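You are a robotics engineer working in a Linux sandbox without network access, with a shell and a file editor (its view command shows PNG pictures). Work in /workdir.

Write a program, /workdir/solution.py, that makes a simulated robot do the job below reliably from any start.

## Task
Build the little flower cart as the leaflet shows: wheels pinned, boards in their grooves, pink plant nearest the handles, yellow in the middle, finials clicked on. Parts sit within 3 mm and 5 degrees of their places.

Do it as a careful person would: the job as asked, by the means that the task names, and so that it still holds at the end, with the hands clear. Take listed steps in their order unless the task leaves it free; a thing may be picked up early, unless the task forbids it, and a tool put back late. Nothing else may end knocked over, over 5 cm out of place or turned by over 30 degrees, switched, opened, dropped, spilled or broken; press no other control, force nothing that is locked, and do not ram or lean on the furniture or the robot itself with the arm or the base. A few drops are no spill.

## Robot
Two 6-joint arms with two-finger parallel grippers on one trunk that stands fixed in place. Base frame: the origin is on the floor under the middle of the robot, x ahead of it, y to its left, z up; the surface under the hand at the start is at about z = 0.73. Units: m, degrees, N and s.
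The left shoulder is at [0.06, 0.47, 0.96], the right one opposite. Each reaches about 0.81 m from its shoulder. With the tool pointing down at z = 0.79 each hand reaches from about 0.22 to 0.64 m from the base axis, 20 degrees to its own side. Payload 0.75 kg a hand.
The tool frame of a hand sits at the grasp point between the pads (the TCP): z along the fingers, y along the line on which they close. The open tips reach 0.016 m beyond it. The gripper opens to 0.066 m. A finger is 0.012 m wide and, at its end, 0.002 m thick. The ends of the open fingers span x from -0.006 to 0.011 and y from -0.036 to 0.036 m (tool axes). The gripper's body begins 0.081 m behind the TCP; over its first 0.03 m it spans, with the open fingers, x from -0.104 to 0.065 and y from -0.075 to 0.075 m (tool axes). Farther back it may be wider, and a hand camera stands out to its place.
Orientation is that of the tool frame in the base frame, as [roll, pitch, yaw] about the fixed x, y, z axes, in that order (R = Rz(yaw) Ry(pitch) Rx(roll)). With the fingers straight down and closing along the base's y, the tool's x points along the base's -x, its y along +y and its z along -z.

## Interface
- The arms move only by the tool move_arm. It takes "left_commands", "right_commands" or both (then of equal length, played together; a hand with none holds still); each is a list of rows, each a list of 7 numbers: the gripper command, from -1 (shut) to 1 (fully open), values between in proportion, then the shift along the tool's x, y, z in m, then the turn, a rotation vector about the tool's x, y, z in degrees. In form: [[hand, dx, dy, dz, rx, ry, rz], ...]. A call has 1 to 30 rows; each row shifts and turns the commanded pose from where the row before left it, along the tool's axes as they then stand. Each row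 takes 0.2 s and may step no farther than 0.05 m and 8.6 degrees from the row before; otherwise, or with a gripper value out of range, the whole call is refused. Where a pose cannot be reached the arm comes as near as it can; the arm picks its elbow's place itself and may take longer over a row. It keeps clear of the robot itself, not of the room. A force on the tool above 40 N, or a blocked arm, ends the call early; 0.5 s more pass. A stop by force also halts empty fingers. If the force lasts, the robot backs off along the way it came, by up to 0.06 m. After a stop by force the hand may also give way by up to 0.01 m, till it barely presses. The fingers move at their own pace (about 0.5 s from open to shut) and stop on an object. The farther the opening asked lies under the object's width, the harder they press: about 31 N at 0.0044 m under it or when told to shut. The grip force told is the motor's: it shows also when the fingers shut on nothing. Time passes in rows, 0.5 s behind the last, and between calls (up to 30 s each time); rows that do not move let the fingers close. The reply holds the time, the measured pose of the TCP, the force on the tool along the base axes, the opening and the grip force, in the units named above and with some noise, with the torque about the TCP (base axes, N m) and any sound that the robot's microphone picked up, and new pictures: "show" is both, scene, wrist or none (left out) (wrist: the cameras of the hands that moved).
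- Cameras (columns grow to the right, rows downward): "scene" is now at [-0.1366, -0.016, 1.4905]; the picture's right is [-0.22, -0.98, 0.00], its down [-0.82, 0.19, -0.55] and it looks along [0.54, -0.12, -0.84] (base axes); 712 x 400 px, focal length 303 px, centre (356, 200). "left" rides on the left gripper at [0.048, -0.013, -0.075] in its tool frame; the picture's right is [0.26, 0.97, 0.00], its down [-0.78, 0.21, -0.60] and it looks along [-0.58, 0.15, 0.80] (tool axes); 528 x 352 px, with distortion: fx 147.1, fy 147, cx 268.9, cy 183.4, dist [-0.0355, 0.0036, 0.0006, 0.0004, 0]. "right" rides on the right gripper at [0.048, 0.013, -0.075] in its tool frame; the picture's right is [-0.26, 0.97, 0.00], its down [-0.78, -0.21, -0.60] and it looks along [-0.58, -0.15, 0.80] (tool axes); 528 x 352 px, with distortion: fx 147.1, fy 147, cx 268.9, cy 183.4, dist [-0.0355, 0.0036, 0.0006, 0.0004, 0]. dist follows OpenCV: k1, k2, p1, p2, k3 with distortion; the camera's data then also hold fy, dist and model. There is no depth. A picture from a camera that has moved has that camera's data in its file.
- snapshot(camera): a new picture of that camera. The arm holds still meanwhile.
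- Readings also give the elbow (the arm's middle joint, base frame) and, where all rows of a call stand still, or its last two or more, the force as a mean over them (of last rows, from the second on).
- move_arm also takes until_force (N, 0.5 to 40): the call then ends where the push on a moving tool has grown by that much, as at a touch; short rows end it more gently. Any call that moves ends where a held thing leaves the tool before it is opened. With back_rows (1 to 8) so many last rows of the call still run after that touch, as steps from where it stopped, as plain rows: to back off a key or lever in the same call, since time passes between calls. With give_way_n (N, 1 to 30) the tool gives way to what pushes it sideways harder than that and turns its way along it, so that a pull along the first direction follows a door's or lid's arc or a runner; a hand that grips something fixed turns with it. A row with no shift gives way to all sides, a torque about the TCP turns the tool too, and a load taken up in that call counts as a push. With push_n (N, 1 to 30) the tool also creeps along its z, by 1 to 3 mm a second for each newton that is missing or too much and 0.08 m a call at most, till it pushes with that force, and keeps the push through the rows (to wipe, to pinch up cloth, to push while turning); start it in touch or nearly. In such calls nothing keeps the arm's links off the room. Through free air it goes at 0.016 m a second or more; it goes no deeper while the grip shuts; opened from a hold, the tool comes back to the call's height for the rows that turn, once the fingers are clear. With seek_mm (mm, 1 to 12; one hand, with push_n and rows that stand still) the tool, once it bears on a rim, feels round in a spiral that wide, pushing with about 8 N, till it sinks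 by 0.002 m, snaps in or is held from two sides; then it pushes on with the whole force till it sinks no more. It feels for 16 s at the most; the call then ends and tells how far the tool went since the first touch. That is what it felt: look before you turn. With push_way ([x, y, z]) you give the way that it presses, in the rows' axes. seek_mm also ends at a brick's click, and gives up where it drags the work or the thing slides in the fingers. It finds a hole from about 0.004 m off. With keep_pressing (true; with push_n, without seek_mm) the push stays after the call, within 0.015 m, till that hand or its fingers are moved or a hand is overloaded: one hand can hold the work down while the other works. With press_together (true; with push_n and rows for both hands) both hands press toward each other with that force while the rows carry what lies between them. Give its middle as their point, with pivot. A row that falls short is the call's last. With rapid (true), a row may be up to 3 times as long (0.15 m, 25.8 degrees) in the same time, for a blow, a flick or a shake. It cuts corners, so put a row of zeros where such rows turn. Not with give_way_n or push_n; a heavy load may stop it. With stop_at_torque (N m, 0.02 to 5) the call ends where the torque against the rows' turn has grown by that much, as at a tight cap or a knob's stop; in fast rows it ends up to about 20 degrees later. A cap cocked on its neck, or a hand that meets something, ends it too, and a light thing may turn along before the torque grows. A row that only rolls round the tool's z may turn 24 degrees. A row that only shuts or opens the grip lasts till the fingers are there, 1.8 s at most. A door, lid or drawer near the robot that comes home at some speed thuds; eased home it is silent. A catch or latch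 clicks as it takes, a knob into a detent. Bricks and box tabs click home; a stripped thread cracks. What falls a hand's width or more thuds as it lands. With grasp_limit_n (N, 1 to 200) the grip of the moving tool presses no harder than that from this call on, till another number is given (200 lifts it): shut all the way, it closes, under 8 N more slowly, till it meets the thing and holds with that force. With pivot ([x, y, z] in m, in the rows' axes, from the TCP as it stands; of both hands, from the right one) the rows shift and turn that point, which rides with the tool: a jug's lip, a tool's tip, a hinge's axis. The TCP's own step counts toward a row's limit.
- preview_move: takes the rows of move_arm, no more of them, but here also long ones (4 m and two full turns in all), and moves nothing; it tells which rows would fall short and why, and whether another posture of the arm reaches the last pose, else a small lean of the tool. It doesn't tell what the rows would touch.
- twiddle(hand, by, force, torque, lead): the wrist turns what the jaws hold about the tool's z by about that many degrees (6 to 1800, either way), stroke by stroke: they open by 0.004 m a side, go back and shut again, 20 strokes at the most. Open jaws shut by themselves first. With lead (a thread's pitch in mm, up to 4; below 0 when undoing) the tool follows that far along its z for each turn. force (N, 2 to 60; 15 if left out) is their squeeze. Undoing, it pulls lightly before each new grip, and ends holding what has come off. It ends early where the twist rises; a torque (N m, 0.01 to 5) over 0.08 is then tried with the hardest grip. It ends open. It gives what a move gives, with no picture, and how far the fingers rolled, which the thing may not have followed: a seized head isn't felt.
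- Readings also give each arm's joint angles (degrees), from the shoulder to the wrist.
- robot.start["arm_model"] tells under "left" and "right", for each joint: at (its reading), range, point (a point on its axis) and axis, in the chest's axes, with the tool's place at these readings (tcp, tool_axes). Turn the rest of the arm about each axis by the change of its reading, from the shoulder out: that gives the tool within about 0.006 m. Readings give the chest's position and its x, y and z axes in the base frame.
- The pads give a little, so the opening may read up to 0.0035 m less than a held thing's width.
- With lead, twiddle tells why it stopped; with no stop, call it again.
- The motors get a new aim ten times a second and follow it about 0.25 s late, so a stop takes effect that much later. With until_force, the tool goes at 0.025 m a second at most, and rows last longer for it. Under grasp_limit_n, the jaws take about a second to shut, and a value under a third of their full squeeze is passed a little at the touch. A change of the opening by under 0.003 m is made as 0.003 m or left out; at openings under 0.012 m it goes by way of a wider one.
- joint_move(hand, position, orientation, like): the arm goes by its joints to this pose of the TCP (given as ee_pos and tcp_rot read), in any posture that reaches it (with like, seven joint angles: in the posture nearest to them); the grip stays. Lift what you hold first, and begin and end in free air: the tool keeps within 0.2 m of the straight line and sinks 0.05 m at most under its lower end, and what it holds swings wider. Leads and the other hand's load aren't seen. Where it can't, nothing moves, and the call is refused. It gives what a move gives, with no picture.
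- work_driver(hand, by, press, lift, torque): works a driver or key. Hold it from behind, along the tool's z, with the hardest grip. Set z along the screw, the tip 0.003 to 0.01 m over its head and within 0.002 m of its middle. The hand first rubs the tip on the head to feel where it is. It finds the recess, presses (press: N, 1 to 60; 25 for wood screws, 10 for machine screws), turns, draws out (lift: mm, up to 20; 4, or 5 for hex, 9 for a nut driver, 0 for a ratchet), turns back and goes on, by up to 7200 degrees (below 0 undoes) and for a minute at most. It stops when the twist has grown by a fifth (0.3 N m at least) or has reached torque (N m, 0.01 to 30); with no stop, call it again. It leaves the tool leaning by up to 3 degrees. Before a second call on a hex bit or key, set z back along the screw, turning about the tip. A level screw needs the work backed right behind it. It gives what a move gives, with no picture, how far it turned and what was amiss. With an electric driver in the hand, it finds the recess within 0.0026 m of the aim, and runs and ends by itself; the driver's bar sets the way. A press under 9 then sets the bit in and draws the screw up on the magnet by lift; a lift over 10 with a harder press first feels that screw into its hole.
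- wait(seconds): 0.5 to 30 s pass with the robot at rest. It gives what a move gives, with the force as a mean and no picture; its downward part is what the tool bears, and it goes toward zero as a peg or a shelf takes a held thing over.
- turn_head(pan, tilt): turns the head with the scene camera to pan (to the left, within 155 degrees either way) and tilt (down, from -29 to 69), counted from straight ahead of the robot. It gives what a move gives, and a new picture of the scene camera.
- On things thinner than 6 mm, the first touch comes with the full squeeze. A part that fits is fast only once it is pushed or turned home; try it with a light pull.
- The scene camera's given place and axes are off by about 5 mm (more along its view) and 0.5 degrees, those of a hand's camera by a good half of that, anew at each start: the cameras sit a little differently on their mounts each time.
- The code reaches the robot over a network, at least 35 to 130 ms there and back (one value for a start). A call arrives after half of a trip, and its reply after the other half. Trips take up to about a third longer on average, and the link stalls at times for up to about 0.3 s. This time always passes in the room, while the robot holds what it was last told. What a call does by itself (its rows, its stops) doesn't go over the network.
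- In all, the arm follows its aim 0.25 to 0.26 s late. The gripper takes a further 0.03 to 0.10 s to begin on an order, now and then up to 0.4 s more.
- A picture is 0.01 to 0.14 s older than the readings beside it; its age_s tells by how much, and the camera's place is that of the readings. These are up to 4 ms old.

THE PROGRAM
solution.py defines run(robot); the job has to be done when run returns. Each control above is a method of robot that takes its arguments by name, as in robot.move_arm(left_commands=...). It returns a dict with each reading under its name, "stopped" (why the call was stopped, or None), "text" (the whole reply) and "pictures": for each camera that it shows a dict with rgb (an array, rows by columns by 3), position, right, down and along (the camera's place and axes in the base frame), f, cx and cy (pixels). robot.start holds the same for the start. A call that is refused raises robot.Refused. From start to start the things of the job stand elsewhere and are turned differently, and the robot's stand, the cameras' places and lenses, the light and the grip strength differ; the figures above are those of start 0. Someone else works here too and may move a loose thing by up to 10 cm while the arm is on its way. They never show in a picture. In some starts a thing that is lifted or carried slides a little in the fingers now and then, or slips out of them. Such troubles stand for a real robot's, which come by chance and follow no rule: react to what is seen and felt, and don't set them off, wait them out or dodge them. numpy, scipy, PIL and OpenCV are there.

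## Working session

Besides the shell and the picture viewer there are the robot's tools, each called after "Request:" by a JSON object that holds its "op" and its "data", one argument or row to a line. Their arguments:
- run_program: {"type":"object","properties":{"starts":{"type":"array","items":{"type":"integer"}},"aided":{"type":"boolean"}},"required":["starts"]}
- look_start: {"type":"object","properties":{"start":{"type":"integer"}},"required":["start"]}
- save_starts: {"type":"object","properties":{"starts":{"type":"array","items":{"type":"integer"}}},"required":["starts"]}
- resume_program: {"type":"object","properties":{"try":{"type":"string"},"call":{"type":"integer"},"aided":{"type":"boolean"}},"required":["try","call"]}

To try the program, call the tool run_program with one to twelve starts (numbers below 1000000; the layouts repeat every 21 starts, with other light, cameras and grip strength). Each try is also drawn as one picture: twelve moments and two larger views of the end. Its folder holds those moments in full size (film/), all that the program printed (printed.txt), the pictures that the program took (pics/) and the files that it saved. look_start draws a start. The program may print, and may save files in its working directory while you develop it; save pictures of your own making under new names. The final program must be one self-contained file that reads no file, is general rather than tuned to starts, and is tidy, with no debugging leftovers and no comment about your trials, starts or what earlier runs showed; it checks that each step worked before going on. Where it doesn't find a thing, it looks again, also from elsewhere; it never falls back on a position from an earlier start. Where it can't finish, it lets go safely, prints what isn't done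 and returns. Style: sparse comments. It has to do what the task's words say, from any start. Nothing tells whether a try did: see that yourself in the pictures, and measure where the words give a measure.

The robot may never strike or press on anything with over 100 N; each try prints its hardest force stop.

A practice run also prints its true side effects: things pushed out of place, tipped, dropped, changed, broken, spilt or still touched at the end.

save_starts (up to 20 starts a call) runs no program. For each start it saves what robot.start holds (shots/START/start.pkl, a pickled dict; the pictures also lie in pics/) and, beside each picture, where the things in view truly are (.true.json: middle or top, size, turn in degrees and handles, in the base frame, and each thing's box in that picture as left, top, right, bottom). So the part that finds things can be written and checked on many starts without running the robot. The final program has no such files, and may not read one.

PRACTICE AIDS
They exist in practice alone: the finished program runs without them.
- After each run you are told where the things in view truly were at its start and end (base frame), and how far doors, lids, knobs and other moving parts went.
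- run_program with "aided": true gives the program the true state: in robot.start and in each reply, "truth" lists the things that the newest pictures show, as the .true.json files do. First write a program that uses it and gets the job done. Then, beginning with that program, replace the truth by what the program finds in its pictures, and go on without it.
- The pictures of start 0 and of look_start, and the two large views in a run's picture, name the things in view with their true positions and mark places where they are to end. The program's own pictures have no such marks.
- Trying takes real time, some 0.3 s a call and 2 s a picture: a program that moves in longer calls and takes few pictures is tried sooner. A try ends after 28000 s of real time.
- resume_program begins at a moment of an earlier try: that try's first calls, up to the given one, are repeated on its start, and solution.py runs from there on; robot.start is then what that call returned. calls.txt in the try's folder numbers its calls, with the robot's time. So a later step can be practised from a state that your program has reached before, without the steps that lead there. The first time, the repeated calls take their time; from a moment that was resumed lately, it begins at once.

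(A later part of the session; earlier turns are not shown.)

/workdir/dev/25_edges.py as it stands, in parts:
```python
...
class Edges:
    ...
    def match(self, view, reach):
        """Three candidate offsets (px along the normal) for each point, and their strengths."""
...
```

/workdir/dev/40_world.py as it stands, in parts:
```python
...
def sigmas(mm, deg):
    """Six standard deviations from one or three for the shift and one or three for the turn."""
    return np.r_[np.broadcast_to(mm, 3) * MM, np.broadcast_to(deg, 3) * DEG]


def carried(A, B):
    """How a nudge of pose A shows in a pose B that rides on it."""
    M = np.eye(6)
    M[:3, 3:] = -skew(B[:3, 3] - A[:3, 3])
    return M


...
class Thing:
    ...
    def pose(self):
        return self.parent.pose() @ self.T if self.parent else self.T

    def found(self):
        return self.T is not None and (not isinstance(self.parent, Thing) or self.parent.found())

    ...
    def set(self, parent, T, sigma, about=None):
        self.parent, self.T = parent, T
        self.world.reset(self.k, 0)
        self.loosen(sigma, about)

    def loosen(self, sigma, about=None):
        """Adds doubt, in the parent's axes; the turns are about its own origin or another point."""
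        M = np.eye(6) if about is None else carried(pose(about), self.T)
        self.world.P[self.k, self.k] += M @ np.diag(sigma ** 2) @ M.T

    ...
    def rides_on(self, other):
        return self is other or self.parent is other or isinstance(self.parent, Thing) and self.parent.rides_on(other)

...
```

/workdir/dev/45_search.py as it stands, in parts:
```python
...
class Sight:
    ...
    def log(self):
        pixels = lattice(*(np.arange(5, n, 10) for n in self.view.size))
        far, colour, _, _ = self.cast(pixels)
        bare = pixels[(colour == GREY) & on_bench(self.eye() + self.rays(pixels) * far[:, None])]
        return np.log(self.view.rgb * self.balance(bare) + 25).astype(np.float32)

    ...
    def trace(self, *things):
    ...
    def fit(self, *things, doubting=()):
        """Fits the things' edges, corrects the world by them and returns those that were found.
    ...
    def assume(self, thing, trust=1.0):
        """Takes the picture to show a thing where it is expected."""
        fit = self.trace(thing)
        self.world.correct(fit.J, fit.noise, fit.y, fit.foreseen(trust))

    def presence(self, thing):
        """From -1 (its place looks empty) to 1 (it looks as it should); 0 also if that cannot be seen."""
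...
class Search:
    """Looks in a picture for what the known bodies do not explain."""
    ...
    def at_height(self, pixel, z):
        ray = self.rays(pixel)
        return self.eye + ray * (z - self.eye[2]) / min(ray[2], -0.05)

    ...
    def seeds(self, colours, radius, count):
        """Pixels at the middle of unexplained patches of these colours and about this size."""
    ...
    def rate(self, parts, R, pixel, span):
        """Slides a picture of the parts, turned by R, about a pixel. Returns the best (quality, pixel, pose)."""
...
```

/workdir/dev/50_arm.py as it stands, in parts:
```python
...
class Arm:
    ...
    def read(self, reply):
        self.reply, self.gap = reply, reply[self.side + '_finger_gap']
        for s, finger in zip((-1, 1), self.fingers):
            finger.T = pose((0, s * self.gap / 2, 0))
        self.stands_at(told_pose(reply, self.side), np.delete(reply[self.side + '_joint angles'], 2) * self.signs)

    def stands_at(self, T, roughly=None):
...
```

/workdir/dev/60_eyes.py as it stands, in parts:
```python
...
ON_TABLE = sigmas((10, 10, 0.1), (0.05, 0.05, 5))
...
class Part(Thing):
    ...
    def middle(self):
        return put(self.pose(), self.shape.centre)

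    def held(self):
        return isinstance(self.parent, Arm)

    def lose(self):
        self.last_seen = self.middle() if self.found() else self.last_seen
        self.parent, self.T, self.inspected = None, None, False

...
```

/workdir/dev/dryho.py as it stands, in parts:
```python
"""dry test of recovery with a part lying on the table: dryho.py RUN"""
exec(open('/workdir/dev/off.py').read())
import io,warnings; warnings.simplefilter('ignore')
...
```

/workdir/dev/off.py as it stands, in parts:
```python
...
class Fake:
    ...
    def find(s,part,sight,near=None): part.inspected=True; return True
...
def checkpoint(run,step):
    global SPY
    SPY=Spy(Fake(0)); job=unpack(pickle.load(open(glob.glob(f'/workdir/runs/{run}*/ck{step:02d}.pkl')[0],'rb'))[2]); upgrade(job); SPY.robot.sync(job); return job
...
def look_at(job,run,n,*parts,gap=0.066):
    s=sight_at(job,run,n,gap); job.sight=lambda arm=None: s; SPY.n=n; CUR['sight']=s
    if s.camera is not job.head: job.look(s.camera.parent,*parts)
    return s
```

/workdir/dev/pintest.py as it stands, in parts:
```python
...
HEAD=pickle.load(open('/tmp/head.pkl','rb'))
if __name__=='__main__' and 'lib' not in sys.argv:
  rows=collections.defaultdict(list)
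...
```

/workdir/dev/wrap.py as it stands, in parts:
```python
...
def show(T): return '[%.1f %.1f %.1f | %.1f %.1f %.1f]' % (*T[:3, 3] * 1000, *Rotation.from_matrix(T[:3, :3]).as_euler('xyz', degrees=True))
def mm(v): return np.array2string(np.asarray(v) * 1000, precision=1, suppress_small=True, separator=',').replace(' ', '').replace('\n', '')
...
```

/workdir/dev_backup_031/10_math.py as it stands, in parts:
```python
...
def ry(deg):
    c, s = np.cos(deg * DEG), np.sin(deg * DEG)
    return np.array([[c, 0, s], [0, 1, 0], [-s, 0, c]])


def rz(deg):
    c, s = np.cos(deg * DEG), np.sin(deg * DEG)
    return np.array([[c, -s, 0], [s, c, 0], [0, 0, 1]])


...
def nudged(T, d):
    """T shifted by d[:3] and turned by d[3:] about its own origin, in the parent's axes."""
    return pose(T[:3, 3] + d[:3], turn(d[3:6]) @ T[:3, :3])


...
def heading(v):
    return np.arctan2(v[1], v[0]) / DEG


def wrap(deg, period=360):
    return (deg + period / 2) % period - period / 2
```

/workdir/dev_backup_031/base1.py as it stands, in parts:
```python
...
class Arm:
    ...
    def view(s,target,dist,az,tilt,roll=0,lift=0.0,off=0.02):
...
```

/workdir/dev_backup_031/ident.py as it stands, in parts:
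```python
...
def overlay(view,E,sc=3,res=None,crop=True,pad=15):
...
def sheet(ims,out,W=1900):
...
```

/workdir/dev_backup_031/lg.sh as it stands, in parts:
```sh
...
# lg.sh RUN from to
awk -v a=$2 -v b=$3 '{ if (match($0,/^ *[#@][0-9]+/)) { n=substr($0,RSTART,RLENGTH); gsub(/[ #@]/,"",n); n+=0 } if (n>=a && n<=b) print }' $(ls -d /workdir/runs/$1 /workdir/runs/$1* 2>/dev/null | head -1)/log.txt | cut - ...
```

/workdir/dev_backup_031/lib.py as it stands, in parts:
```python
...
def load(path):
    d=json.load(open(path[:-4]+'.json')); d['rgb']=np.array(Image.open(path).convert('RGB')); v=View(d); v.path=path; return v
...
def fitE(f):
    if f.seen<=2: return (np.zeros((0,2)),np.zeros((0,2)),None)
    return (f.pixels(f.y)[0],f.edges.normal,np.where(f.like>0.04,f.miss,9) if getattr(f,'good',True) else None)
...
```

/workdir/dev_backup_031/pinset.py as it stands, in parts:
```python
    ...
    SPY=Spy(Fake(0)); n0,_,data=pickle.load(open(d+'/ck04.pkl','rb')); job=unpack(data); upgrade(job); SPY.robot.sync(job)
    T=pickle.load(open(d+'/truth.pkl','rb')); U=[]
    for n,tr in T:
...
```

View /workdir/pics/a.png

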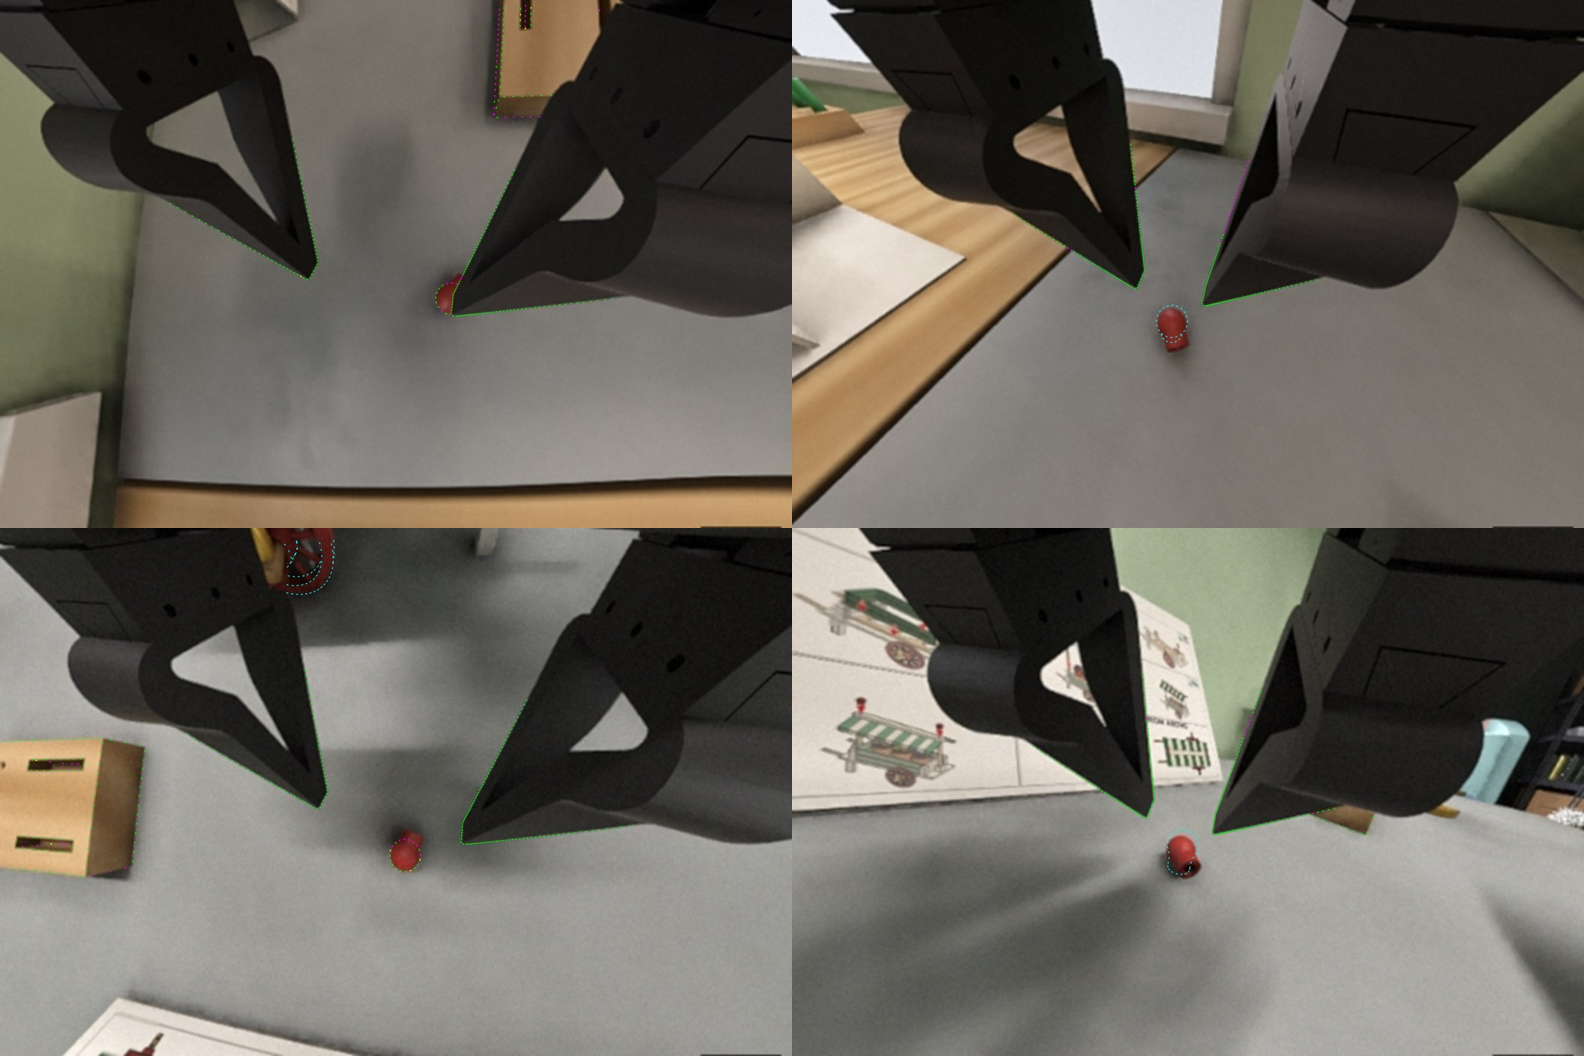

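```bash
cd /workdir; cat dev/off.py dev/w.py; ls dev; ls /tmp/*.py | tr '\n' ' '; cat runs/034_start21/pics/$(ls runs/034_start21/pics | grep -m1 "left.json" ); ls runs/034_start21/pics | sed -n 300,312p; head -c 600 runs/034_start21/calls.txt
```

```text
"""offline dry run: perfect servo, perfect vision"""
exec(open('/workdir/dev/lib.py').read())
exec(open('/workdir/dev/wrap.py').read())
LAST=99; VERBOSE=0; SAVE_STATES=0; RESUME=HOOK=None; SAVE_CK=False; LOGF=sys.stdout
class Fake:
    Refused=Exception
    def __init__(s,n):
        s.start=pickle.load(open(f'/workdir/shots/{n}/start.pkl','rb')); s.r={k:v for k,v in s.start.items() if k!='pictures'}; s.r['stopped']=None; s.job=None; s.r['text']=''
    def set(s,side,T):
        a=[x for x in s.job.arms if x.side==side][0]; q=solve(a.shoulder,T)
        s.r[side+'_ee_pos']=T[:3,3]; s.r[side+'_tcp_rot']=Rotation.from_matrix(T[:3,:3]).as_euler('xyz',degrees=True); s.r[side+'_joint angles']=np.insert(q*a.signs,2,0)
    def sync(s,job):
        s.job=job
        for a in job.arms: s.set(a.side,chain(a.shoulder,a.q)[2]); s.r[a.side+'_finger_gap']=a.gap; a.reply=s.r
    def out(s,dt): s.r['time']+=dt; return dict(s.r)
    def joint_move(s,hand,position,orientation,like):
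        s.set(hand,pose(position,Rotation.from_euler('xyz',orientation,degrees=True).as_matrix())); return s.out(0.9)
    def move_arm(s,**k):
        for side in ('left','right'):
            rows=k.get(side+'_commands'); T=told_pose(s.r,side)
            if rows is None: continue
            for r in rows: T=T@pose(r[1:4],turn(np.array(r[4:])*DEG))
            s.set(side,T); g=(rows[-1][0]+1)*0.033
            s.r[side+'_finger_gap']=g if g>0 else s.width; n=len(rows)
        return s.out(0.7+0.2*n)
    def wait(s,seconds): return s.out(seconds)
    def turn_head(s,**k): return s.out(1)
    def snapshot(s,camera): return {'pictures':s.start['pictures']}
def dry():
    before(Job,'tug',lambda s,p,g: note('TUG',p.name,mm((g-p.T)[:2,3])))
    Servo.lag=lambda s,q,w: np.zeros(6); Servo.learn=lambda *a: None
    def fit(s,*things,doubting=()):
        f=s.trace(*things); found=[t for t,n in zip(things,f.edges.seen) if n>5]
        if found: s.world.correct(f.J,f.noise,f.y,f.foreseen())
        s.found+=found; return found
    Sight.fit=fit; Sight.presence=lambda s,t: 0.6
    def find(s,part,sight,near=None): part.inspected=True; return True
    Eyes.find=find; Eyes.glance=lambda s: None; Eyes.overview=lambda s: s.park_both()
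    def click(s): s.slots[-1].fast=s.slots[-2].fast=True
    f=Job.click_finials
    def cf(s):
        try: f(s)
        except Trouble as e:
            if 'clicked' not in str(e): raise
        click(s)
    cf.__name__='click_finials'; Job.click_finials=cf
    before(Job,'grip',lambda s,m: setattr(SPY.robot,'width',m.grasp.width))
    global flush
    def flush():
        s=CUR['sight']; CUR['sight']=None
        if s is not None and VERBOSE: print('  @%d %s:'%(s.n,s.camera.name),' '.join(s.lines))
def checkpoint(run,step):
    global SPY
    SPY=Spy(Fake(0)); job=unpack(pickle.load(open(glob.glob(f'/workdir/runs/{run}*/ck{step:02d}.pkl')[0],'rb'))[2]); upgrade(job); SPY.robot.sync(job); return job
import re,ast
def layout(s):
    L=[]
    for f in glob.glob(f'/workdir/shots/{s}/pics/*.true.json')+glob.glob(f'/workdir/shots/{s}/*.true.json'):
        d=json.load(open(f)); L+=d if isinstance(d,list) else d.get('things',[])
    if s<10:
        for x in pickle.load(open(f'/workdir/runs/011_start{s}/log.pkl','rb')):
            for r in x:
                if isinstance(r,dict) and r.get('truth'): L+=r['truth']
    U=[]
    for t in L:
        if 'centre' in t and not any(u['name']==t['name'] and np.linalg.norm(np.subtract(u['centre'],t['centre']))<0.02 for u in U): U.append(t)
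    return U
def from_truth(s):
    global SPY
    SPY=Spy(Fake(s)); job=Job(SPY); SPY.robot.sync(job); L=layout(s); get=lambda n:[t for t in L if t['name']==n]
    flat=lambda t:pose((*t['centre'][:2],TABLE),rz(t['yaw'])); sg=sigmas((1,1,0.1),(0.05,0.05,0.3)); miss=[]
    job.canopy.set(None,flat(get('striped canopy')[0]),sg); job.cart.set(None,flat(get('cart chassis')[0])@pose((0.02,0,0)),sg)
    for p,c in zip(job.parts[2:5],PLANTS): p.set(None,flat(get(c+' potted plant')[0]),sg)
    F=get('ball finial')
    for p,t in zip(job.parts[5:7],F+[dict(centre=[0.6,0.5-0.1*i,0.739],yaw=50) for i in range(2)]): p.set(None,pose(t['centre'],rz(t['yaw']+180)@ry(81)),sg)
    W=get('wheel rack'); B=get('board rack'); wh=get('cart wheel'); po=get('canopy pole'); sb=get('side board'); tb=get('tail board')
    if W: T=flat(W[0])
    elif len(wh)==2: T=pose((*np.mean([t['centre'][:2] for t in wh],0),TABLE),rz(wh[0]['yaw']))@pose((0.045,0,0))
    elif len(po)==2: T=pose((*np.mean([t['centre'][:2] for t in po],0),TABLE),rz(po[0]['yaw']))@pose((-0.065,0,0))
    else: T=pose((0.58,-0.27,TABLE),rz(-88)); miss.append('W')
    job.racks[0].set(None,T,sg)
    if B: T=flat(B[0])
    elif tb: T=flat(tb[0])@pose((0,-0.05,0))
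    elif len(sb)==2: T=pose((*np.mean([t['centre'][:2] for t in sb],0),TABLE),rz(sb[0]['yaw']))@pose((0,0.025,0))
    else: T=pose((0.47,0.31,TABLE),rz(-88)); miss.append('B')
    job.racks[1].set(None,T,sg)
    lying=[t for t in get('linch pin') if t['centre'][2]<0.745]; pins=[p for p in job.parts if p.name=='linch pin']
    for p,t in zip(pins,lying): p.set(None,pose(t['centre'],rz(t['yaw'])@ry(90))@pose((0,0,0.0015)),sg)
    for p in job.parts+job.racks: p.inspected=True
    job.surveyed=True; job.world.strangers=[Shape([box(UNKNOWN,(527,600),np.array((-480,-424))+100*(s==5),(730,800))])]
    for a in job.arms:
        a.stands_at(pose(a.shoulder*(1,1.17,1)+(0.24,0,0.09),ry(180)))
        job.world.reset(a.k_offsets,np.eye(6)*(0.15*DEG)**2); job.world.reset(a.camera.k,np.diag(sigmas(0.4,0.15)**2))
    SPY.robot.sync(job); job.info='W %s lying %d finials %d %s'%(show(job.racks[0].T),len(lying),len(F),miss); return job
def picture(run,n):
    """the picture behind overlay number n"""
    d=(glob.glob(f'/workdir/runs/{run}')+glob.glob(f'/workdir/runs/{run}*'))[0]
    os_=sorted(int(f[-8:-4]) for f in glob.glob(d+'/o*.jpg')); ps=sorted(glob.glob(d+'/pics/*.png'),key=lambda f:int(os.path.basename(f).split('_')[0]))
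    calls=[l.split() for l in open(d+'/calls.txt')]; snaps=[int(c[0]) for c in calls if c[-1]=='snapshot']
    k=len(snaps)-snaps.index(n); return load(ps[-k])
def sight_at(job,run,n,gap=None):
    v=picture(run,n); name=v.path.split('_')[-1][:-4]
    if name=='scene': s=Sight(job.world,job.head,v)
    else:
        a=job.arms[name=='right']; a.stands_at(v.told@inv(a.mount))
        if gap is not None:
            a.gap=gap
            for sg,f in zip((-1,1),a.fingers): f.T=pose((0,sg*gap/2,0))
        s=Sight(job.world,a.camera,v)
    s.lines=[]; s.Es=[]; s.n=n; return s

def look_at(job,run,n,*parts,gap=0.066):
    s=sight_at(job,run,n,gap); job.sight=lambda arm=None: s; SPY.n=n; CUR['sight']=s
    if s.camera is not job.head: job.look(s.camera.parent,*parts)
    return s
exec(open('/workdir/dev/why.py').read().split("if __name__")[0])
def state(run,step):
    job=checkpoint(run,step); global LOGF; LOGF=io.StringIO(); return job
def things(job): print('; '.join('%s %s'%(p.name,'(%.0f %.0f|%.0f)'%(*p.pose()[:2,3]*1000,heading(p.pose()[:3,0]))) for p in job.loose()+[job.leaflet] if p.found()))
def pcost(job,part,limit=40):
    s=job.source(part); m=cheapest(job.arms,[(0,[(s,s)])],limit); return m and (round(m[0].cost/2,1),m[0].arm.side[0],int(m[0].g),round(angle(s.tools[m[0].g,m[0].picks[0]][:3,2],-EZ)))
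10_math.py
20_solid.py
25_edges.py
30_shapes.py
40_world.py
45_search.py
50_arm.py
55_plan.py
60_eyes.py
65_fit.py
70_job.py
ba.py
ba0.pkl
ba1.pkl
ba2.pkl
base0.py
base1.py
build.py
cams0.pkl
dryall.py
dryho.py
ed.py
ident.py
kin.py
lay.py
lg.sh
lib.py
mont.py
off.py
old_edges.py
old_solid.py
ov.py
p0.py
pinfind.py
pinset.py
pintest.py
plot.py
shapes0.py
sm.py
stat.pkl
t1.py
t10.py
t2.py
t3.py
t4.py
t5.py
t6.py
t7.py
t8.py
t9.py
w.py
why.py
wrap.py
zoom.py
/tmp/a.py /tmp/b.py /tmp/b1.py /tmp/b2.py /tmp/c.py /tmp/d.py /tmp/e.py /tmp/e1.py /tmp/e2.py /tmp/e3.py /tmp/e4.py /tmp/e5.py /tmp/exp.py /tmp/h.py /tmp/hook.py /tmp/near.py /tmp/p2.py /tmp/p3.py /tmp/p4.py /tmp/pl.py /tmp/q1.py /tmp/scn.py /tmp/t.py /tmp/t1.py /tmp/t2.py /tmp/t3.py /tmp/t4.py /tmp/t5.py /tmp/t6.py /tmp/t7.py /tmp/t8.py /tmp/tr.py /tmp/v1.py /tmp/v2.py /tmp/v3.py /tmp/z.py {"position": [0.2962, 0.0618, 1.0609], "right": [-0.2513, 0.9678, 0.0156], "down": [0.7822, 0.1936, 0.5921], "along": [0.57, 0.1611, -0.8057], "f": 147.1, "cx": 268.9, "cy": 183.4, "fy": 147.0, "dist": [-0.0355, 0.0036, 0.0006, 0.0004, 0], "model": "radial", "age_s": 0.026}233_left.png
240_right.json
240_right.png
242_left.json
242_left.png
252_right.json
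252_right.png
254_left.json
254_left.png
259_scene.json
259_scene.png
264_right.json
264_right.png
1 0.8 s joint_move
2 7.4 s move_arm
3 10.4 s move_arm
4 11.2 s joint_move
5 12.0 s joint_move
6 18.6 s move_arm
7 19.5 s move_arm
8 20.3 s joint_move
9 21.5 s turn_head
10 21.5 s snapshot
11 38.7 s move_arm
12 42.4 s move_arm
13 43.2 s joint_move
14 44.3 s wait
15 44.3 s snapshot
16 50.0 s move_arm
17 50.8 s joint_move
18 51.8 s wait
19 51.9 s snapshot
20 55.9 s move_arm
21 56.7 s joint_move
22 57.8 s wait
23 57.8 s snapshot
24 64.9 s move_arm
25 65.7 s move_arm
26 66.4 s joint_move
27 73.1 s move_arm
28 76.4 s move_arm
29 77.2 s joint_move
30 78.3 s wait
31 78.3 s snapshot
32 82.8 s move_arm
```

```bash
cd /workdir; cat dev/lib.py; cat > dev/small.py <<'E'
exec(open('/workdir/dev/off.py').read()); import io
def cases(names=('finial','linch pin'),scene=False):
    out=[]
    for d in sorted(glob.glob('/workdir/runs/03[0-9]_start*')+glob.glob('/workdir/runs/029_start*')+glob.glob('/workdir/runs/04[0-9]_start*')):
        if '033' in d or not os.path.exists(d+'/truth.pkl') or not os.path.exists(d+'/ck00.pkl'): continue
        L=open(d+'/log.txt').read().split('\n'); TR=dict(pickle.load(open(d+'/truth.pkl','rb'))); step=0; last=None
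        cam={int(m[1]):m[2] for l in L for m in [re.match(r'  @(\d+) (\w+):',l)] if m}
        for l in L:
            m=re.match(r'#(\d+) \S+ STEP (\d+)',l)
            if m: step=int(m[2])
            m=re.match(r'#(\d+) \S+ find (finial|linch pin) \[(\S+) (\S+) (\S+)',l)
            if m and m[2] in names and step>0 and (cam.get(int(m[1]))=='scene')==scene and int(m[1]) in cam:
                n=int(m[1]); p=np.array([float(m[3]),float(m[4])])/1000
                c=[t for k in sorted(TR) if k<=n for t in TR[k] if m[2] in t['name'] and np.linalg.norm(np.array(t['centre'][:2])-p)<0.02]
                if c and c[-1]['centre'][2]<0.75 and (last is None or np.linalg.norm(last-p)>0.002): out.append((os.path.basename(d),n,step,m[2],c[-1]['centre'],c[-1]['yaw']))
                last=p
    return out
def setup(case):
    run,n,step,name,c,yaw=case
    global LOGF
    job=checkpoint(run,step); LOGF=io.StringIO()
    ps=[p for p in job.parts if p.name==name and not p.rides_on(job.cart) and not p.held()]
    part=min(ps,key=lambda p: np.linalg.norm(p.middle()-c) if p.found() else 0.05); part.lose()
    for a in job.arms:
        if a.load: a.load.lose(); a.load=None
        a.stands_at(pose(a.shoulder*(1,1.17,1)+(0.24,0,0.09),ry(180)))
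    return job,part,look_at(job,run,n)
def judge(case,part):
    run,n,step,name,c,yaw=case
    if not part.found(): return 'none',99
    up=abs(part.T[2,2])>0.7; tup=c[2]>0.7405
    if up!=tup: return 'REST',90
    if up: return 'ok',0
    e=abs(wrap(heading(part.T[:3,2])-yaw-(180 if name=='finial' else 0)))
    return ('ok' if e<15 else 'YAW'),e
if __name__=='__main__':
    C=cases(); k=int(sys.argv[1]); res=[]
    for i,case in list(enumerate(C))[k::2]:
        job,part,s=setup(case); t=time.time(); s.lines=[]
        job.find(part,s,np.array(case[4])); r=judge(case,part); res.append(r)
        if r[0]!='ok' or r[1]>8: print(i,case[0],case[1],case[3],case[4],r[0],'%.0f'%r[1],part.inspected,' '.join(s.lines),'%.1fs'%(time.time()-t),flush=True)
    print(len(res),collections.Counter(r[0] for r in res),'median',np.median([r[1] for r in res]))
E
export OMP_NUM_THREADS=1; (python dev/small.py 0 > /tmp/s0.txt 2>&1 & python dev/small.py 1 > /tmp/s1.txt 2>&1; wait); cat /tmp/s0.txt /tmp/s1.txt | cut -c1-220
```

```text
import sys, json, glob, pickle, time
from PIL import Image
SRC=sorted(glob.glob('/workdir/dev/[0-9][0-9]_*.py'))
for f in SRC: exec(compile(open(f).read(),f,'exec'))
def load(path):
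    d=json.load(open(path[:-4]+'.json')); d['rgb']=np.array(Image.open(path).convert('RGB')); v=View(d); v.path=path; return v
def render(view,cam,bodies):
    W,H=view.size; u,v=np.meshgrid(np.arange(W),np.arange(H)); rays=view.rays(np.stack([u,v],-1).reshape(-1,2))@cam[:3,:3].T
    out=[]
    for k in range(0,len(rays),20000):
        t,c,n,w=cast(bodies,cam[:3,3],rays[k:k+20000]); out.append(COLOURS[c]*(0.68+0.32*n[:,2:]+0.08*n[:,:1]))
    return np.concatenate(out).reshape(H,W,3).astype(np.uint8)
def overlay(view,Es,sc=3,crop=True,pad=15,flip=True):
    """Es: list of (uv, normal, residual or None)"""
    im=cv2.resize(view.rgb.clip(0,255).astype(np.uint8),None,fx=sc,fy=sc,interpolation=cv2.INTER_CUBIC)
    for uv,nn,res in Es:
        for k,(p,n) in enumerate(zip(uv,nn)):
            t=np.array([n[1],-n[0]])*0.6; a=((p+0.5-t)*sc-0.5)*16; b=((p+0.5+t)*sc-0.5)*16
            col=(0,255,255) if res is None else ((0,255,0) if abs(res[k])<0.5 else (255,255,0) if abs(res[k])<1.0 else (255,0,255))
            cv2.line(im,tuple(int(x) for x in a),tuple(int(x) for x in b),col,1,cv2.LINE_AA,4)
    uv=np.concatenate([e[0] for e in Es]) if Es else []
    if crop is True and len(uv):
        lo=np.maximum(uv.min(0)-pad,0).astype(int)*sc; hi=(uv.max(0)+pad).astype(int)*sc; im=im[lo[1]:hi[1],lo[0]:hi[0]]
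    elif isinstance(crop,tuple): im=im[crop[1]*sc:crop[3]*sc,crop[0]*sc:crop[2]*sc]
    return im[::-1,::-1] if view.size[0]==528 and flip else im
def fitE(f):
    if f.seen<=2: return (np.zeros((0,2)),np.zeros((0,2)),None)
    return (f.pixels(f.y)[0],f.edges.normal,np.where(f.like>0.04,f.miss,9) if getattr(f,'good',True) else None)
def sheet(ims,out,W=1900):
    rows=[[]]
    for i in ims:
        if rows[-1] and sum(j.shape[1] for j in rows[-1])+i.shape[1]>W: rows.append([])
        rows[-1].append(i)
    S=np.zeros((sum(max(j.shape[0] for j in r) for r in rows),max(sum(j.shape[1] for j in r) for r in rows),3),np.uint8); y=0
    for r in rows:
        x=0
        for j in r: S[y:y+j.shape[0],x:x+j.shape[1]]=j; x+=j.shape[1]
        y+=max(j.shape[0] for j in r)
    Image.fromarray(S).save(out)
def show(T): return '[%.4f %.4f %.4f | %.1f %.1f %.1f]'%(*T[:3,3],*Rotation.from_matrix(T[:3,:3]).as_euler('xyz',degrees=True))
4 030_start11 327 linch pin [0.478, -0.161, 0.736] YAW 92 True linch 0.85/20~0.3 ; (linch 0.54) 0.4s
8 030_start13 433 linch pin [0.479, -0.224, 0.736] YAW 88 False linch 0.43/28~0.3 ; (linch 0.46) 1.0s
20 031_start14 437 linch pin [0.388, -0.18, 0.736] YAW 92 False linch 0.83/24~0.8 ; (linch 0.62) 0.7s
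22 031_start14 597 linch pin [0.388, -0.18, 0.736] YAW 91 False linch 0.87/24~0.1 ; (linch 0.62) 0.6s
26 031_start19 325 linch pin [0.573, -0.122, 0.736] YAW 88 True linch 0.78/24~0.3 ; (linch 0.64) 0.6s
28 031_start3 423 linch pin [0.563, -0.173, 0.736] YAW 89 True linch 0.95/19~0.2 ; (linch 0.46) 0.6s
34 031_start9 369 linch pin [0.389, -0.145, 0.736] YAW 91 True linch 0.91/23~1.1 ; (linch 0.61) 1.1s
38 032_start14 394 linch pin [0.388, -0.18, 0.736] YAW 93 True linch 0.70/28~0.2 ; (linch 0.44) 0.6s
46 032_start19 310 linch pin [0.573, -0.122, 0.736] YAW 90 True linch 0.88/20~0.3 ; (linch 0.60) 0.4s
50 032_start3 280 linch pin [0.532, -0.24, 0.736] YAW 176 True linch 0.84/30~0.1 ; (linch 0.53) 0.9s
52 032_start3 2027 finial [0.576, 0.433, 0.739] YAW 63 True finial 1.00/25~0.2 ; (finial 0.66) 0.7s
54 032_start5 135 linch pin [0.422, -0.125, 0.736] YAW 89 True linch 0.96/30~0.3 ; (linch 0.54) 0.6s
58 032_start9 346 linch pin [0.663, -0.218, 0.736] YAW 86 True linch 0.95/20~0.5 ; (linch 0.54) 1.0s
62 034_start21 1322 finial [0.607, 0.045, 0.739] REST 90 True finial 0.50/20~0.8 ; (finial 0.70) 0.6s
64 034_start24 450 linch pin [0.515, -0.28, 0.736] YAW 90 True linch 0.86/10~0.2 ; (linch 0.56) 0.6s
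76 034_start35 380 linch pin [0.674, -0.155, 0.736] YAW 88 True linch 0.82/24~0.1 ; (linch 0.75) 0.6s
78 034_start35 1643 finial [0.639, 0.515, 0.739] REST 90 False finial 0.64/11~0.7 ; (finial 0.55) 0.5s
80 034_start35 1838 finial [0.626, 0.55, 0.739] REST 90 False finial 0.69/13~0.7 ; (finial 0.44) 0.5s
84 034_start40 355 linch pin [0.574, -0.122, 0.736] YAW 91 True linch 0.88/20~0.5 ; (linch 0.59) 0.6s
45 Counter({'ok': 26, 'YAW': 16, 'REST': 3}) median 2.7155850247180524
21 031_start14 500 linch pin [0.674, -0.155, 0.736] YAW 89 False linch 0.89/27~0.7 ; (linch 0.50) 0.8s
23 031_start16 243 linch pin [0.693, -0.229, 0.736] YAW 88 True linch 0.98/15~2.0 ; (linch 0.48) 0.4s
27 031_start19 347 linch pin [0.696, -0.262, 0.736] YAW 90 False linch 0.90/19~0.3 ; (linch 0.52) 0.7s
29 031_start3 466 linch pin [0.515, -0.28, 0.736] YAW 90 True linch 0.68/23~1.0 ; (linch 0.55) 0.7s
39 032_start14 398 linch pin [0.674, -0.155, 0.736] YAW 89 True linch 0.95/20~0.1 ; (linch 0.63) 0.6s
41 032_start15 340 linch pin [0.642, -0.158, 0.736] YAW 90 True linch 0.92/17~0.3 ; (linch 0.64) 0.6s
43 032_start16 237 linch pin [0.693, -0.229, 0.736] YAW 89 True linch 0.86/22~0.3 ; (linch 0.75) 0.7s
47 032_start19 324 linch pin [0.696, -0.262, 0.736] YAW 89 True linch 0.86/18~0.3 ; (linch 0.59) 0.6s
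51 032_start3 448 linch pin [0.515, -0.28, 0.736] YAW 91 True linch 0.95/20~0.2 ; (linch 0.56) 0.6s
57 032_start9 88 linch pin [0.389, -0.145, 0.736] YAW 90 True linch 0.71/27~0.4 ; (linch 0.61) 0.4s
63 034_start21 1373 finial [0.601, 0.041, 0.739] REST 90 True finial 0.51/20~1.0 ; (finial 0.71) 0.8s
71 034_start32 397 linch pin [0.478, -0.161, 0.736] YAW 91 True linch 0.93/21~0.3 ; (linch 0.55) 0.6s
75 034_start35 376 linch pin [0.388, -0.18, 0.736] YAW 90 True linch 0.88/28~0.3 ; (linch 0.61) 0.6s
77 034_start35 592 linch pin [0.674, -0.149, 0.736] YAW 91 True linch 0.90/23~0.3 ; (linch 0.73) 0.6s
79 034_start35 1676 finial [0.642, 0.518, 0.74] REST 90 False finial 0.76/13~0.3 ; (finial 0.41) 0.5s
81 034_start35 1871 finial [0.625, 0.547, 0.739] REST 90 False finial 0.73/11~0.5 ; (finial 0.47) 0.4s
85 034_start40 360 linch pin [0.696, -0.262, 0.736] YAW 91 True linch 0.50/18~0.1 ; (linch 0.58) 0.6s
45 Counter({'ok': 28, 'YAW': 14, 'REST': 3}) median 2.293845728452709
```

```bash
cd /workdir; sed -i "s/e=abs(wrap(heading(part.T\[:3,2\])-yaw-(180 if name=='finial' else 0)))/e=abs(wrap(heading(part.T[:3,2])-yaw-180)) if name=='finial' else abs(abs(wrap(heading(part.T[:3,2])-yaw))-90)/" dev/small.py; cat > /tmp/t.py <<'E'
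exec(open('/workdir/dev/small.py').read().split("if __name__")[0])
C=cases(); ims=[]
for i in (62,63,52,3,5,7):
    case=C[i]; job,part,s=setup(case); print(case)
    S=Search(s)
    for rest in part.kind.rests:
        f=S.find([(part.shape,pose())],[rest],np.array(case[4]))
        if not f: print('  none'); continue
        q,T=f[0]; P=job.world.P.copy()
        part.set(None,T,ON_TABLE); part.loosen(sigmas(0,(0,0,15))); s.assume(part,0.06); fit=s.trace(part).run()
        part.T=nudged(T,fit.y[6:]-carried(fit.cam,T)@fit.y[:6])
        print('  q %.3f'%q,show(part.T),'match %.2f seen %.0f score %.1f pres %.2f'%(fit.match,fit.seen,fit.score,s.presence(part)), fit.good)
        ims.append(overlay(s.view,[fitE(fit)],8,pad=8)); job.world.P=P; part.T=None
sheet(ims,'/workdir/pics/a.png',1500)
E
python /tmp/t.py
```

```text
('034_start21', 1322, 15, 'finial', [0.607, 0.045, 0.739], 159.0)
  q 0.559 [611.1 51.9 738.7 | 0.0 81.0 -22.5] match 0.86 seen 25 score 4.9 pres 0.65 [ True]
  q 0.586 [611.8 51.3 742.0 | 0.0 -0.0 -12.0] match 0.50 seen 20 score 1.6 pres 0.70 [ True]
('034_start21', 1373, 15, 'finial', [0.601, 0.041, 0.739], -144.0)
  q 0.590 [605.6 48.6 738.7 | 0.1 81.0 -44.6] match 0.75 seen 25 score 4.2 pres 0.67 [ True]
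  q 0.600 [605.7 47.2 742.0 | 0.0 -0.0 -4.0] match 0.53 seen 21 score 2.2 pres 0.72 [ True]
('032_start3', 2027, 15, 'finial', [0.576, 0.433, 0.739], -5.0)
  q 0.638 [566.6 436.9 738.5 | 0.0 81.0 -121.7] match 1.00 seen 25 score 6.9 pres 0.66 [ True]
  q 0.582 [565.4 434.6 742.0 | -0.0 -0.0 -4.0] match 0.75 seen 20 score 2.3 pres 0.64 [ True]
('029_start4', 1338, 15, 'finial', [0.576, 0.495, 0.739], -61.0)
  q 0.697 [577.8 493.0 738.7 | 0.0 81.0 118.6] match 0.92 seen 25 score 4.0 pres 0.72 [ True]
  q 0.570 [576.9 494.7 742.0 | 0.0 0.0 -4.0] match 0.55 seen 20 score 2.4 pres 0.71 [ True]
('030_start11', 1354, 15, 'finial', [0.343, 0.25, 0.739], -165.0)
  q 0.692 [339.9 252.6 738.7 | 0.1 81.0 16.7] match 1.00 seen 25 score 6.0 pres 0.69 [ True]
  q 0.619 [341.7 252.9 742.0 | 0.0 0.0 12.0] match 0.75 seen 20 score 2.6 pres 0.69 [ True]
('030_start13', 87, 1, 'finial', [0.383, 0.114, 0.739], -83.0)
  q 0.750 [379.7 112.0 738.7 | 0.0 81.0 94.7] match 0.80 seen 25 score 5.5 pres 0.75 [ True]
  q 0.662 [379.6 113.1 742.0 | -0.0 0.0 8.0] match 0.40 seen 20 score 1.4 pres 0.76 [ True]
```

View /workdir/pics/a.png

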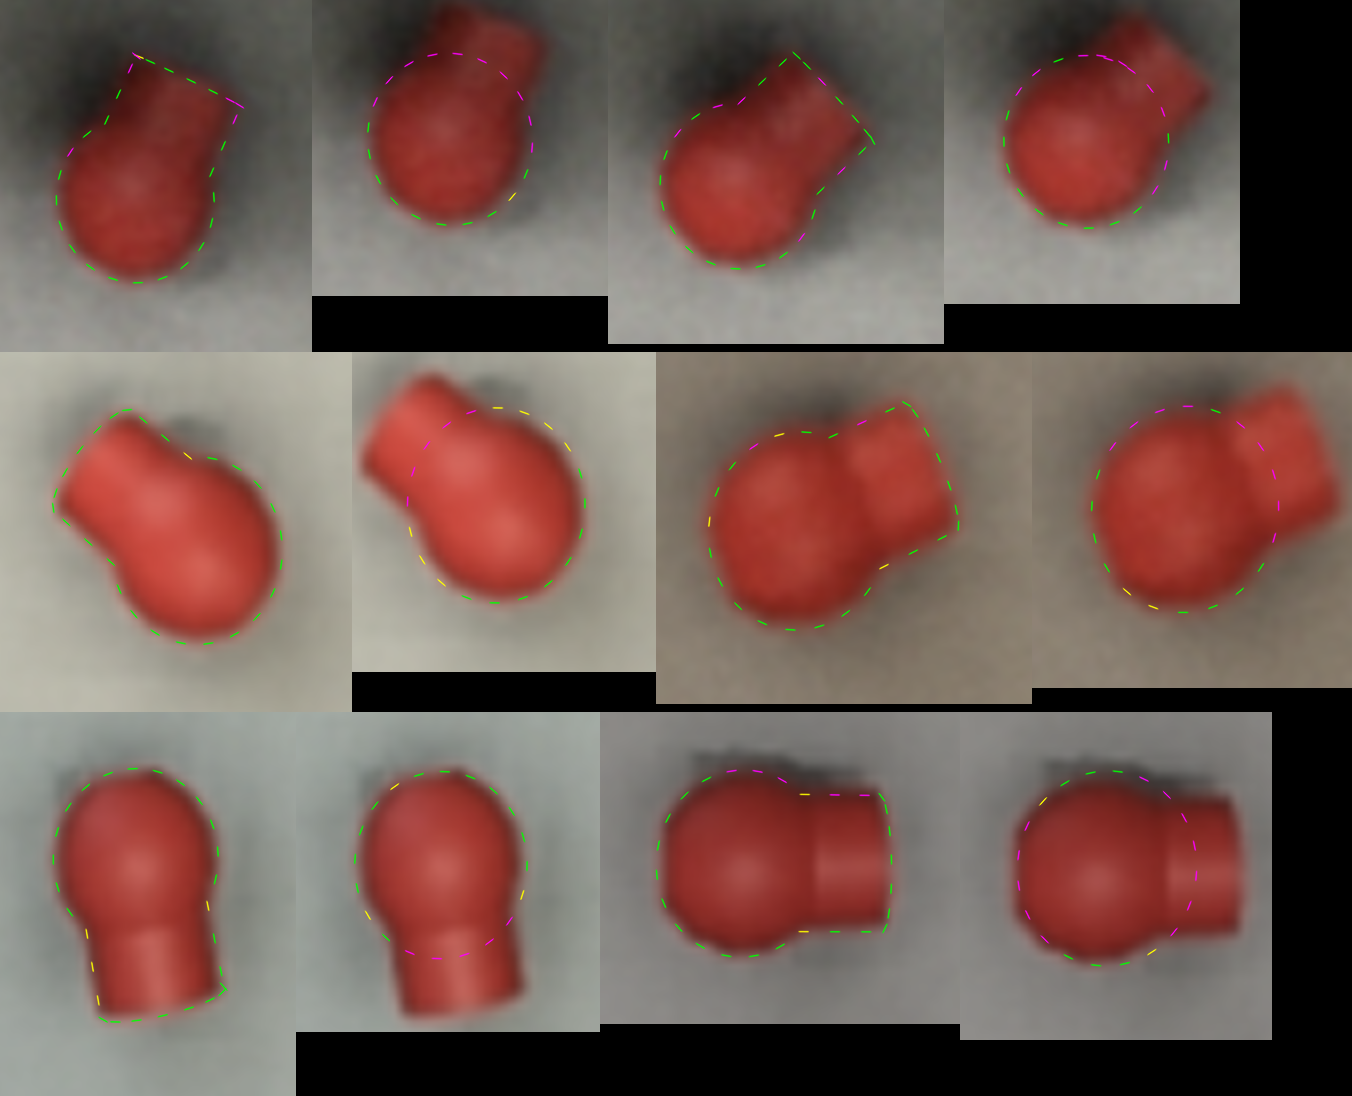

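```bash
cd /workdir; cat > /tmp/t.py <<'E'
exec(open('/workdir/dev/small.py').read().split("if __name__")[0])
ims=[]
for run,n,step in (('034_start24',44,1),('034_start24',432,4),('034_start24',437,4)):
    job=checkpoint(run,step); LOGF=io.StringIO(); s=look_at(job,run,n); part=[p for p in job.parts if p.name=='linch pin'][0]
    S=Search(s); seeds=S.seeds({BRASS},part.shape.radius,10)
    print(n,[ (int(u),int(v),mm(S.at_height(np.array([u,v]),0.736)[:2])) for u,v in seeds])
    for seed in seeds[:10]:
        turns=[rz(yaw)@R for R,period in part.kind.rests for yaw in range(0,period,15)]
        q,px,T=max((S.rate([(part.shape,pose())],R,seed,0.5) for R in turns),key=lambda r:r[0]); print('  %.2f'%q,show(T),end=';')
    print()
    if n<435:
        c=np.s_[135:230,380:480]
        ims+=[cv2.resize(x,None,fx=5,fy=5,interpolation=cv2.INTER_NEAREST) for x in (s.view.rgb[c].astype(np.uint8),np.repeat((S.odd[c]*255).astype(np.uint8)[...,None],3,2),np.repeat((S.hued[c]*255).astype(np.uint8)[...,None],3,2))]
sheet(ims,'/workdir/pics/a.png',1500)
E
python /tmp/t.py
```

```text
44 [(467, 266, '[396.3,-370.5]'), (463, 260, '[420.4,-364.1]'), (431, 240, '[508.5,-272.1]'), (475, 263, '[408.2,-401.4]'), (325, 148, '[1151.9,175.7]'), (470, 256, '[437.,-393.4]'), (360, 171, '[938.8,-14.]'), (359, 190, '[795.1,-8.2]'), (358, 154, '[1090.8,-4.9]'), (392, 152, '[1109.5,-187.]')]
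  -0.38 [411.6 -367.7 735.7 | -0.0 90.0 0.0];  -0.22 [429.8 -375.0 735.7 | 60.0 90.0 0.0];  -0.02 [508.7 -278.8 735.7 | -90.0 90.0 0.0];  -0.19 [418.7 -402.8 735.7 | -180.0 90.0 0.0];  -0.97 [1158.9 191.6 735.7 | -30.0 90.0 0.0];  -0.25 [426.5 -401.4 735.7 | -30.0 90.0 0.0];  -0.54 [938.9 -9.3 735.7 | 105.0 90.0 0.0];  -0.78 [795.6 -7.2 735.7 | -75.0 90.0 0.0];  -0.58 [1086.4 -4.0 735.7 | -60.0 90.0 0.0];  -0.84 [1088.2 -189.8 735.7 | -105.0 90.0 0.0];
432 [(463, 260, '[419.8,-363.6]'), (467, 266, '[395.7,-370.1]'), (475, 263, '[407.8,-401.]'), (325, 148, '[1147.2,180.]'), (360, 171, '[935.7,-10.7]'), (471, 256, '[436.6,-396.3]'), (359, 190, '[792.2,-5.5]'), (281, 262, '[408.5,263.4]'), (372, 295, '[289.1,-44.8]'), (269, 252, '[450.3,315.1]')]
  -0.28 [423.6 -367.7 735.7 | 45.0 90.0 0.0];  -0.38 [411.0 -367.2 735.7 | -0.0 90.0 0.0];  -0.22 [415.5 -403.6 735.7 | -165.0 90.0 0.0];  -1.01 [1154.0 195.9 735.7 | -30.0 90.0 0.0];  -0.56 [935.8 -5.9 735.7 | 105.0 90.0 0.0];  -0.30 [421.6 -399.6 735.7 | 150.0 90.0 0.0];  -0.73 [792.7 -4.5 735.7 | -75.0 90.0 0.0];  -0.20 [409.7 266.3 735.7 | -15.0 90.0 0.0];  -0.32 [293.4 -37.8 735.7 | -180.0 90.0 0.0];  -0.29 [464.9 326.4 735.7 | 165.0 90.0 0.0];
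437 [(298, 91, '[508.2,-169.9]'), (296, 66, '[507.3,-190.4]'), (231, 178, '[613.,-88.]'), (221, 151, '[609.5,-128.9]'), (51, 186, '[896.1,-143.3]'), (401, 25, '[417.8,-198.7]'), (225, 165, '[612.7,-109.3]'), (112, 159, '[756.7,-155.4]'), (62, 150, '[813.2,-183.7]'), (207, 110, '[604.5,-176.1]')]
  0.43 [515.6 -165.9 735.7 | 135.0 90.0 0.0];  0.34 [508.3 -182.5 735.7 | -90.0 90.0 0.0];  -0.12 [613.7 -75.2 735.7 | 105.0 90.0 0.0];  0.01 [600.9 -140.6 746.5 | 180.0 0.0 0.0];  -0.13 [885.9 -142.5 746.5 | 180.0 0.0 0.0];  -0.06 [423.2 -205.2 735.7 | 45.0 90.0 0.0];  -0.07 [608.2 -120.8 735.7 | 90.0 90.0 0.0];  -0.11 [763.2 -160.5 735.7 | 15.0 90.0 0.0];  -0.11 [791.5 -183.2 746.5 | 180.0 0.0 0.0];  -0.01 [601.3 -177.0 735.7 | 15.0 90.0 0.0];
```

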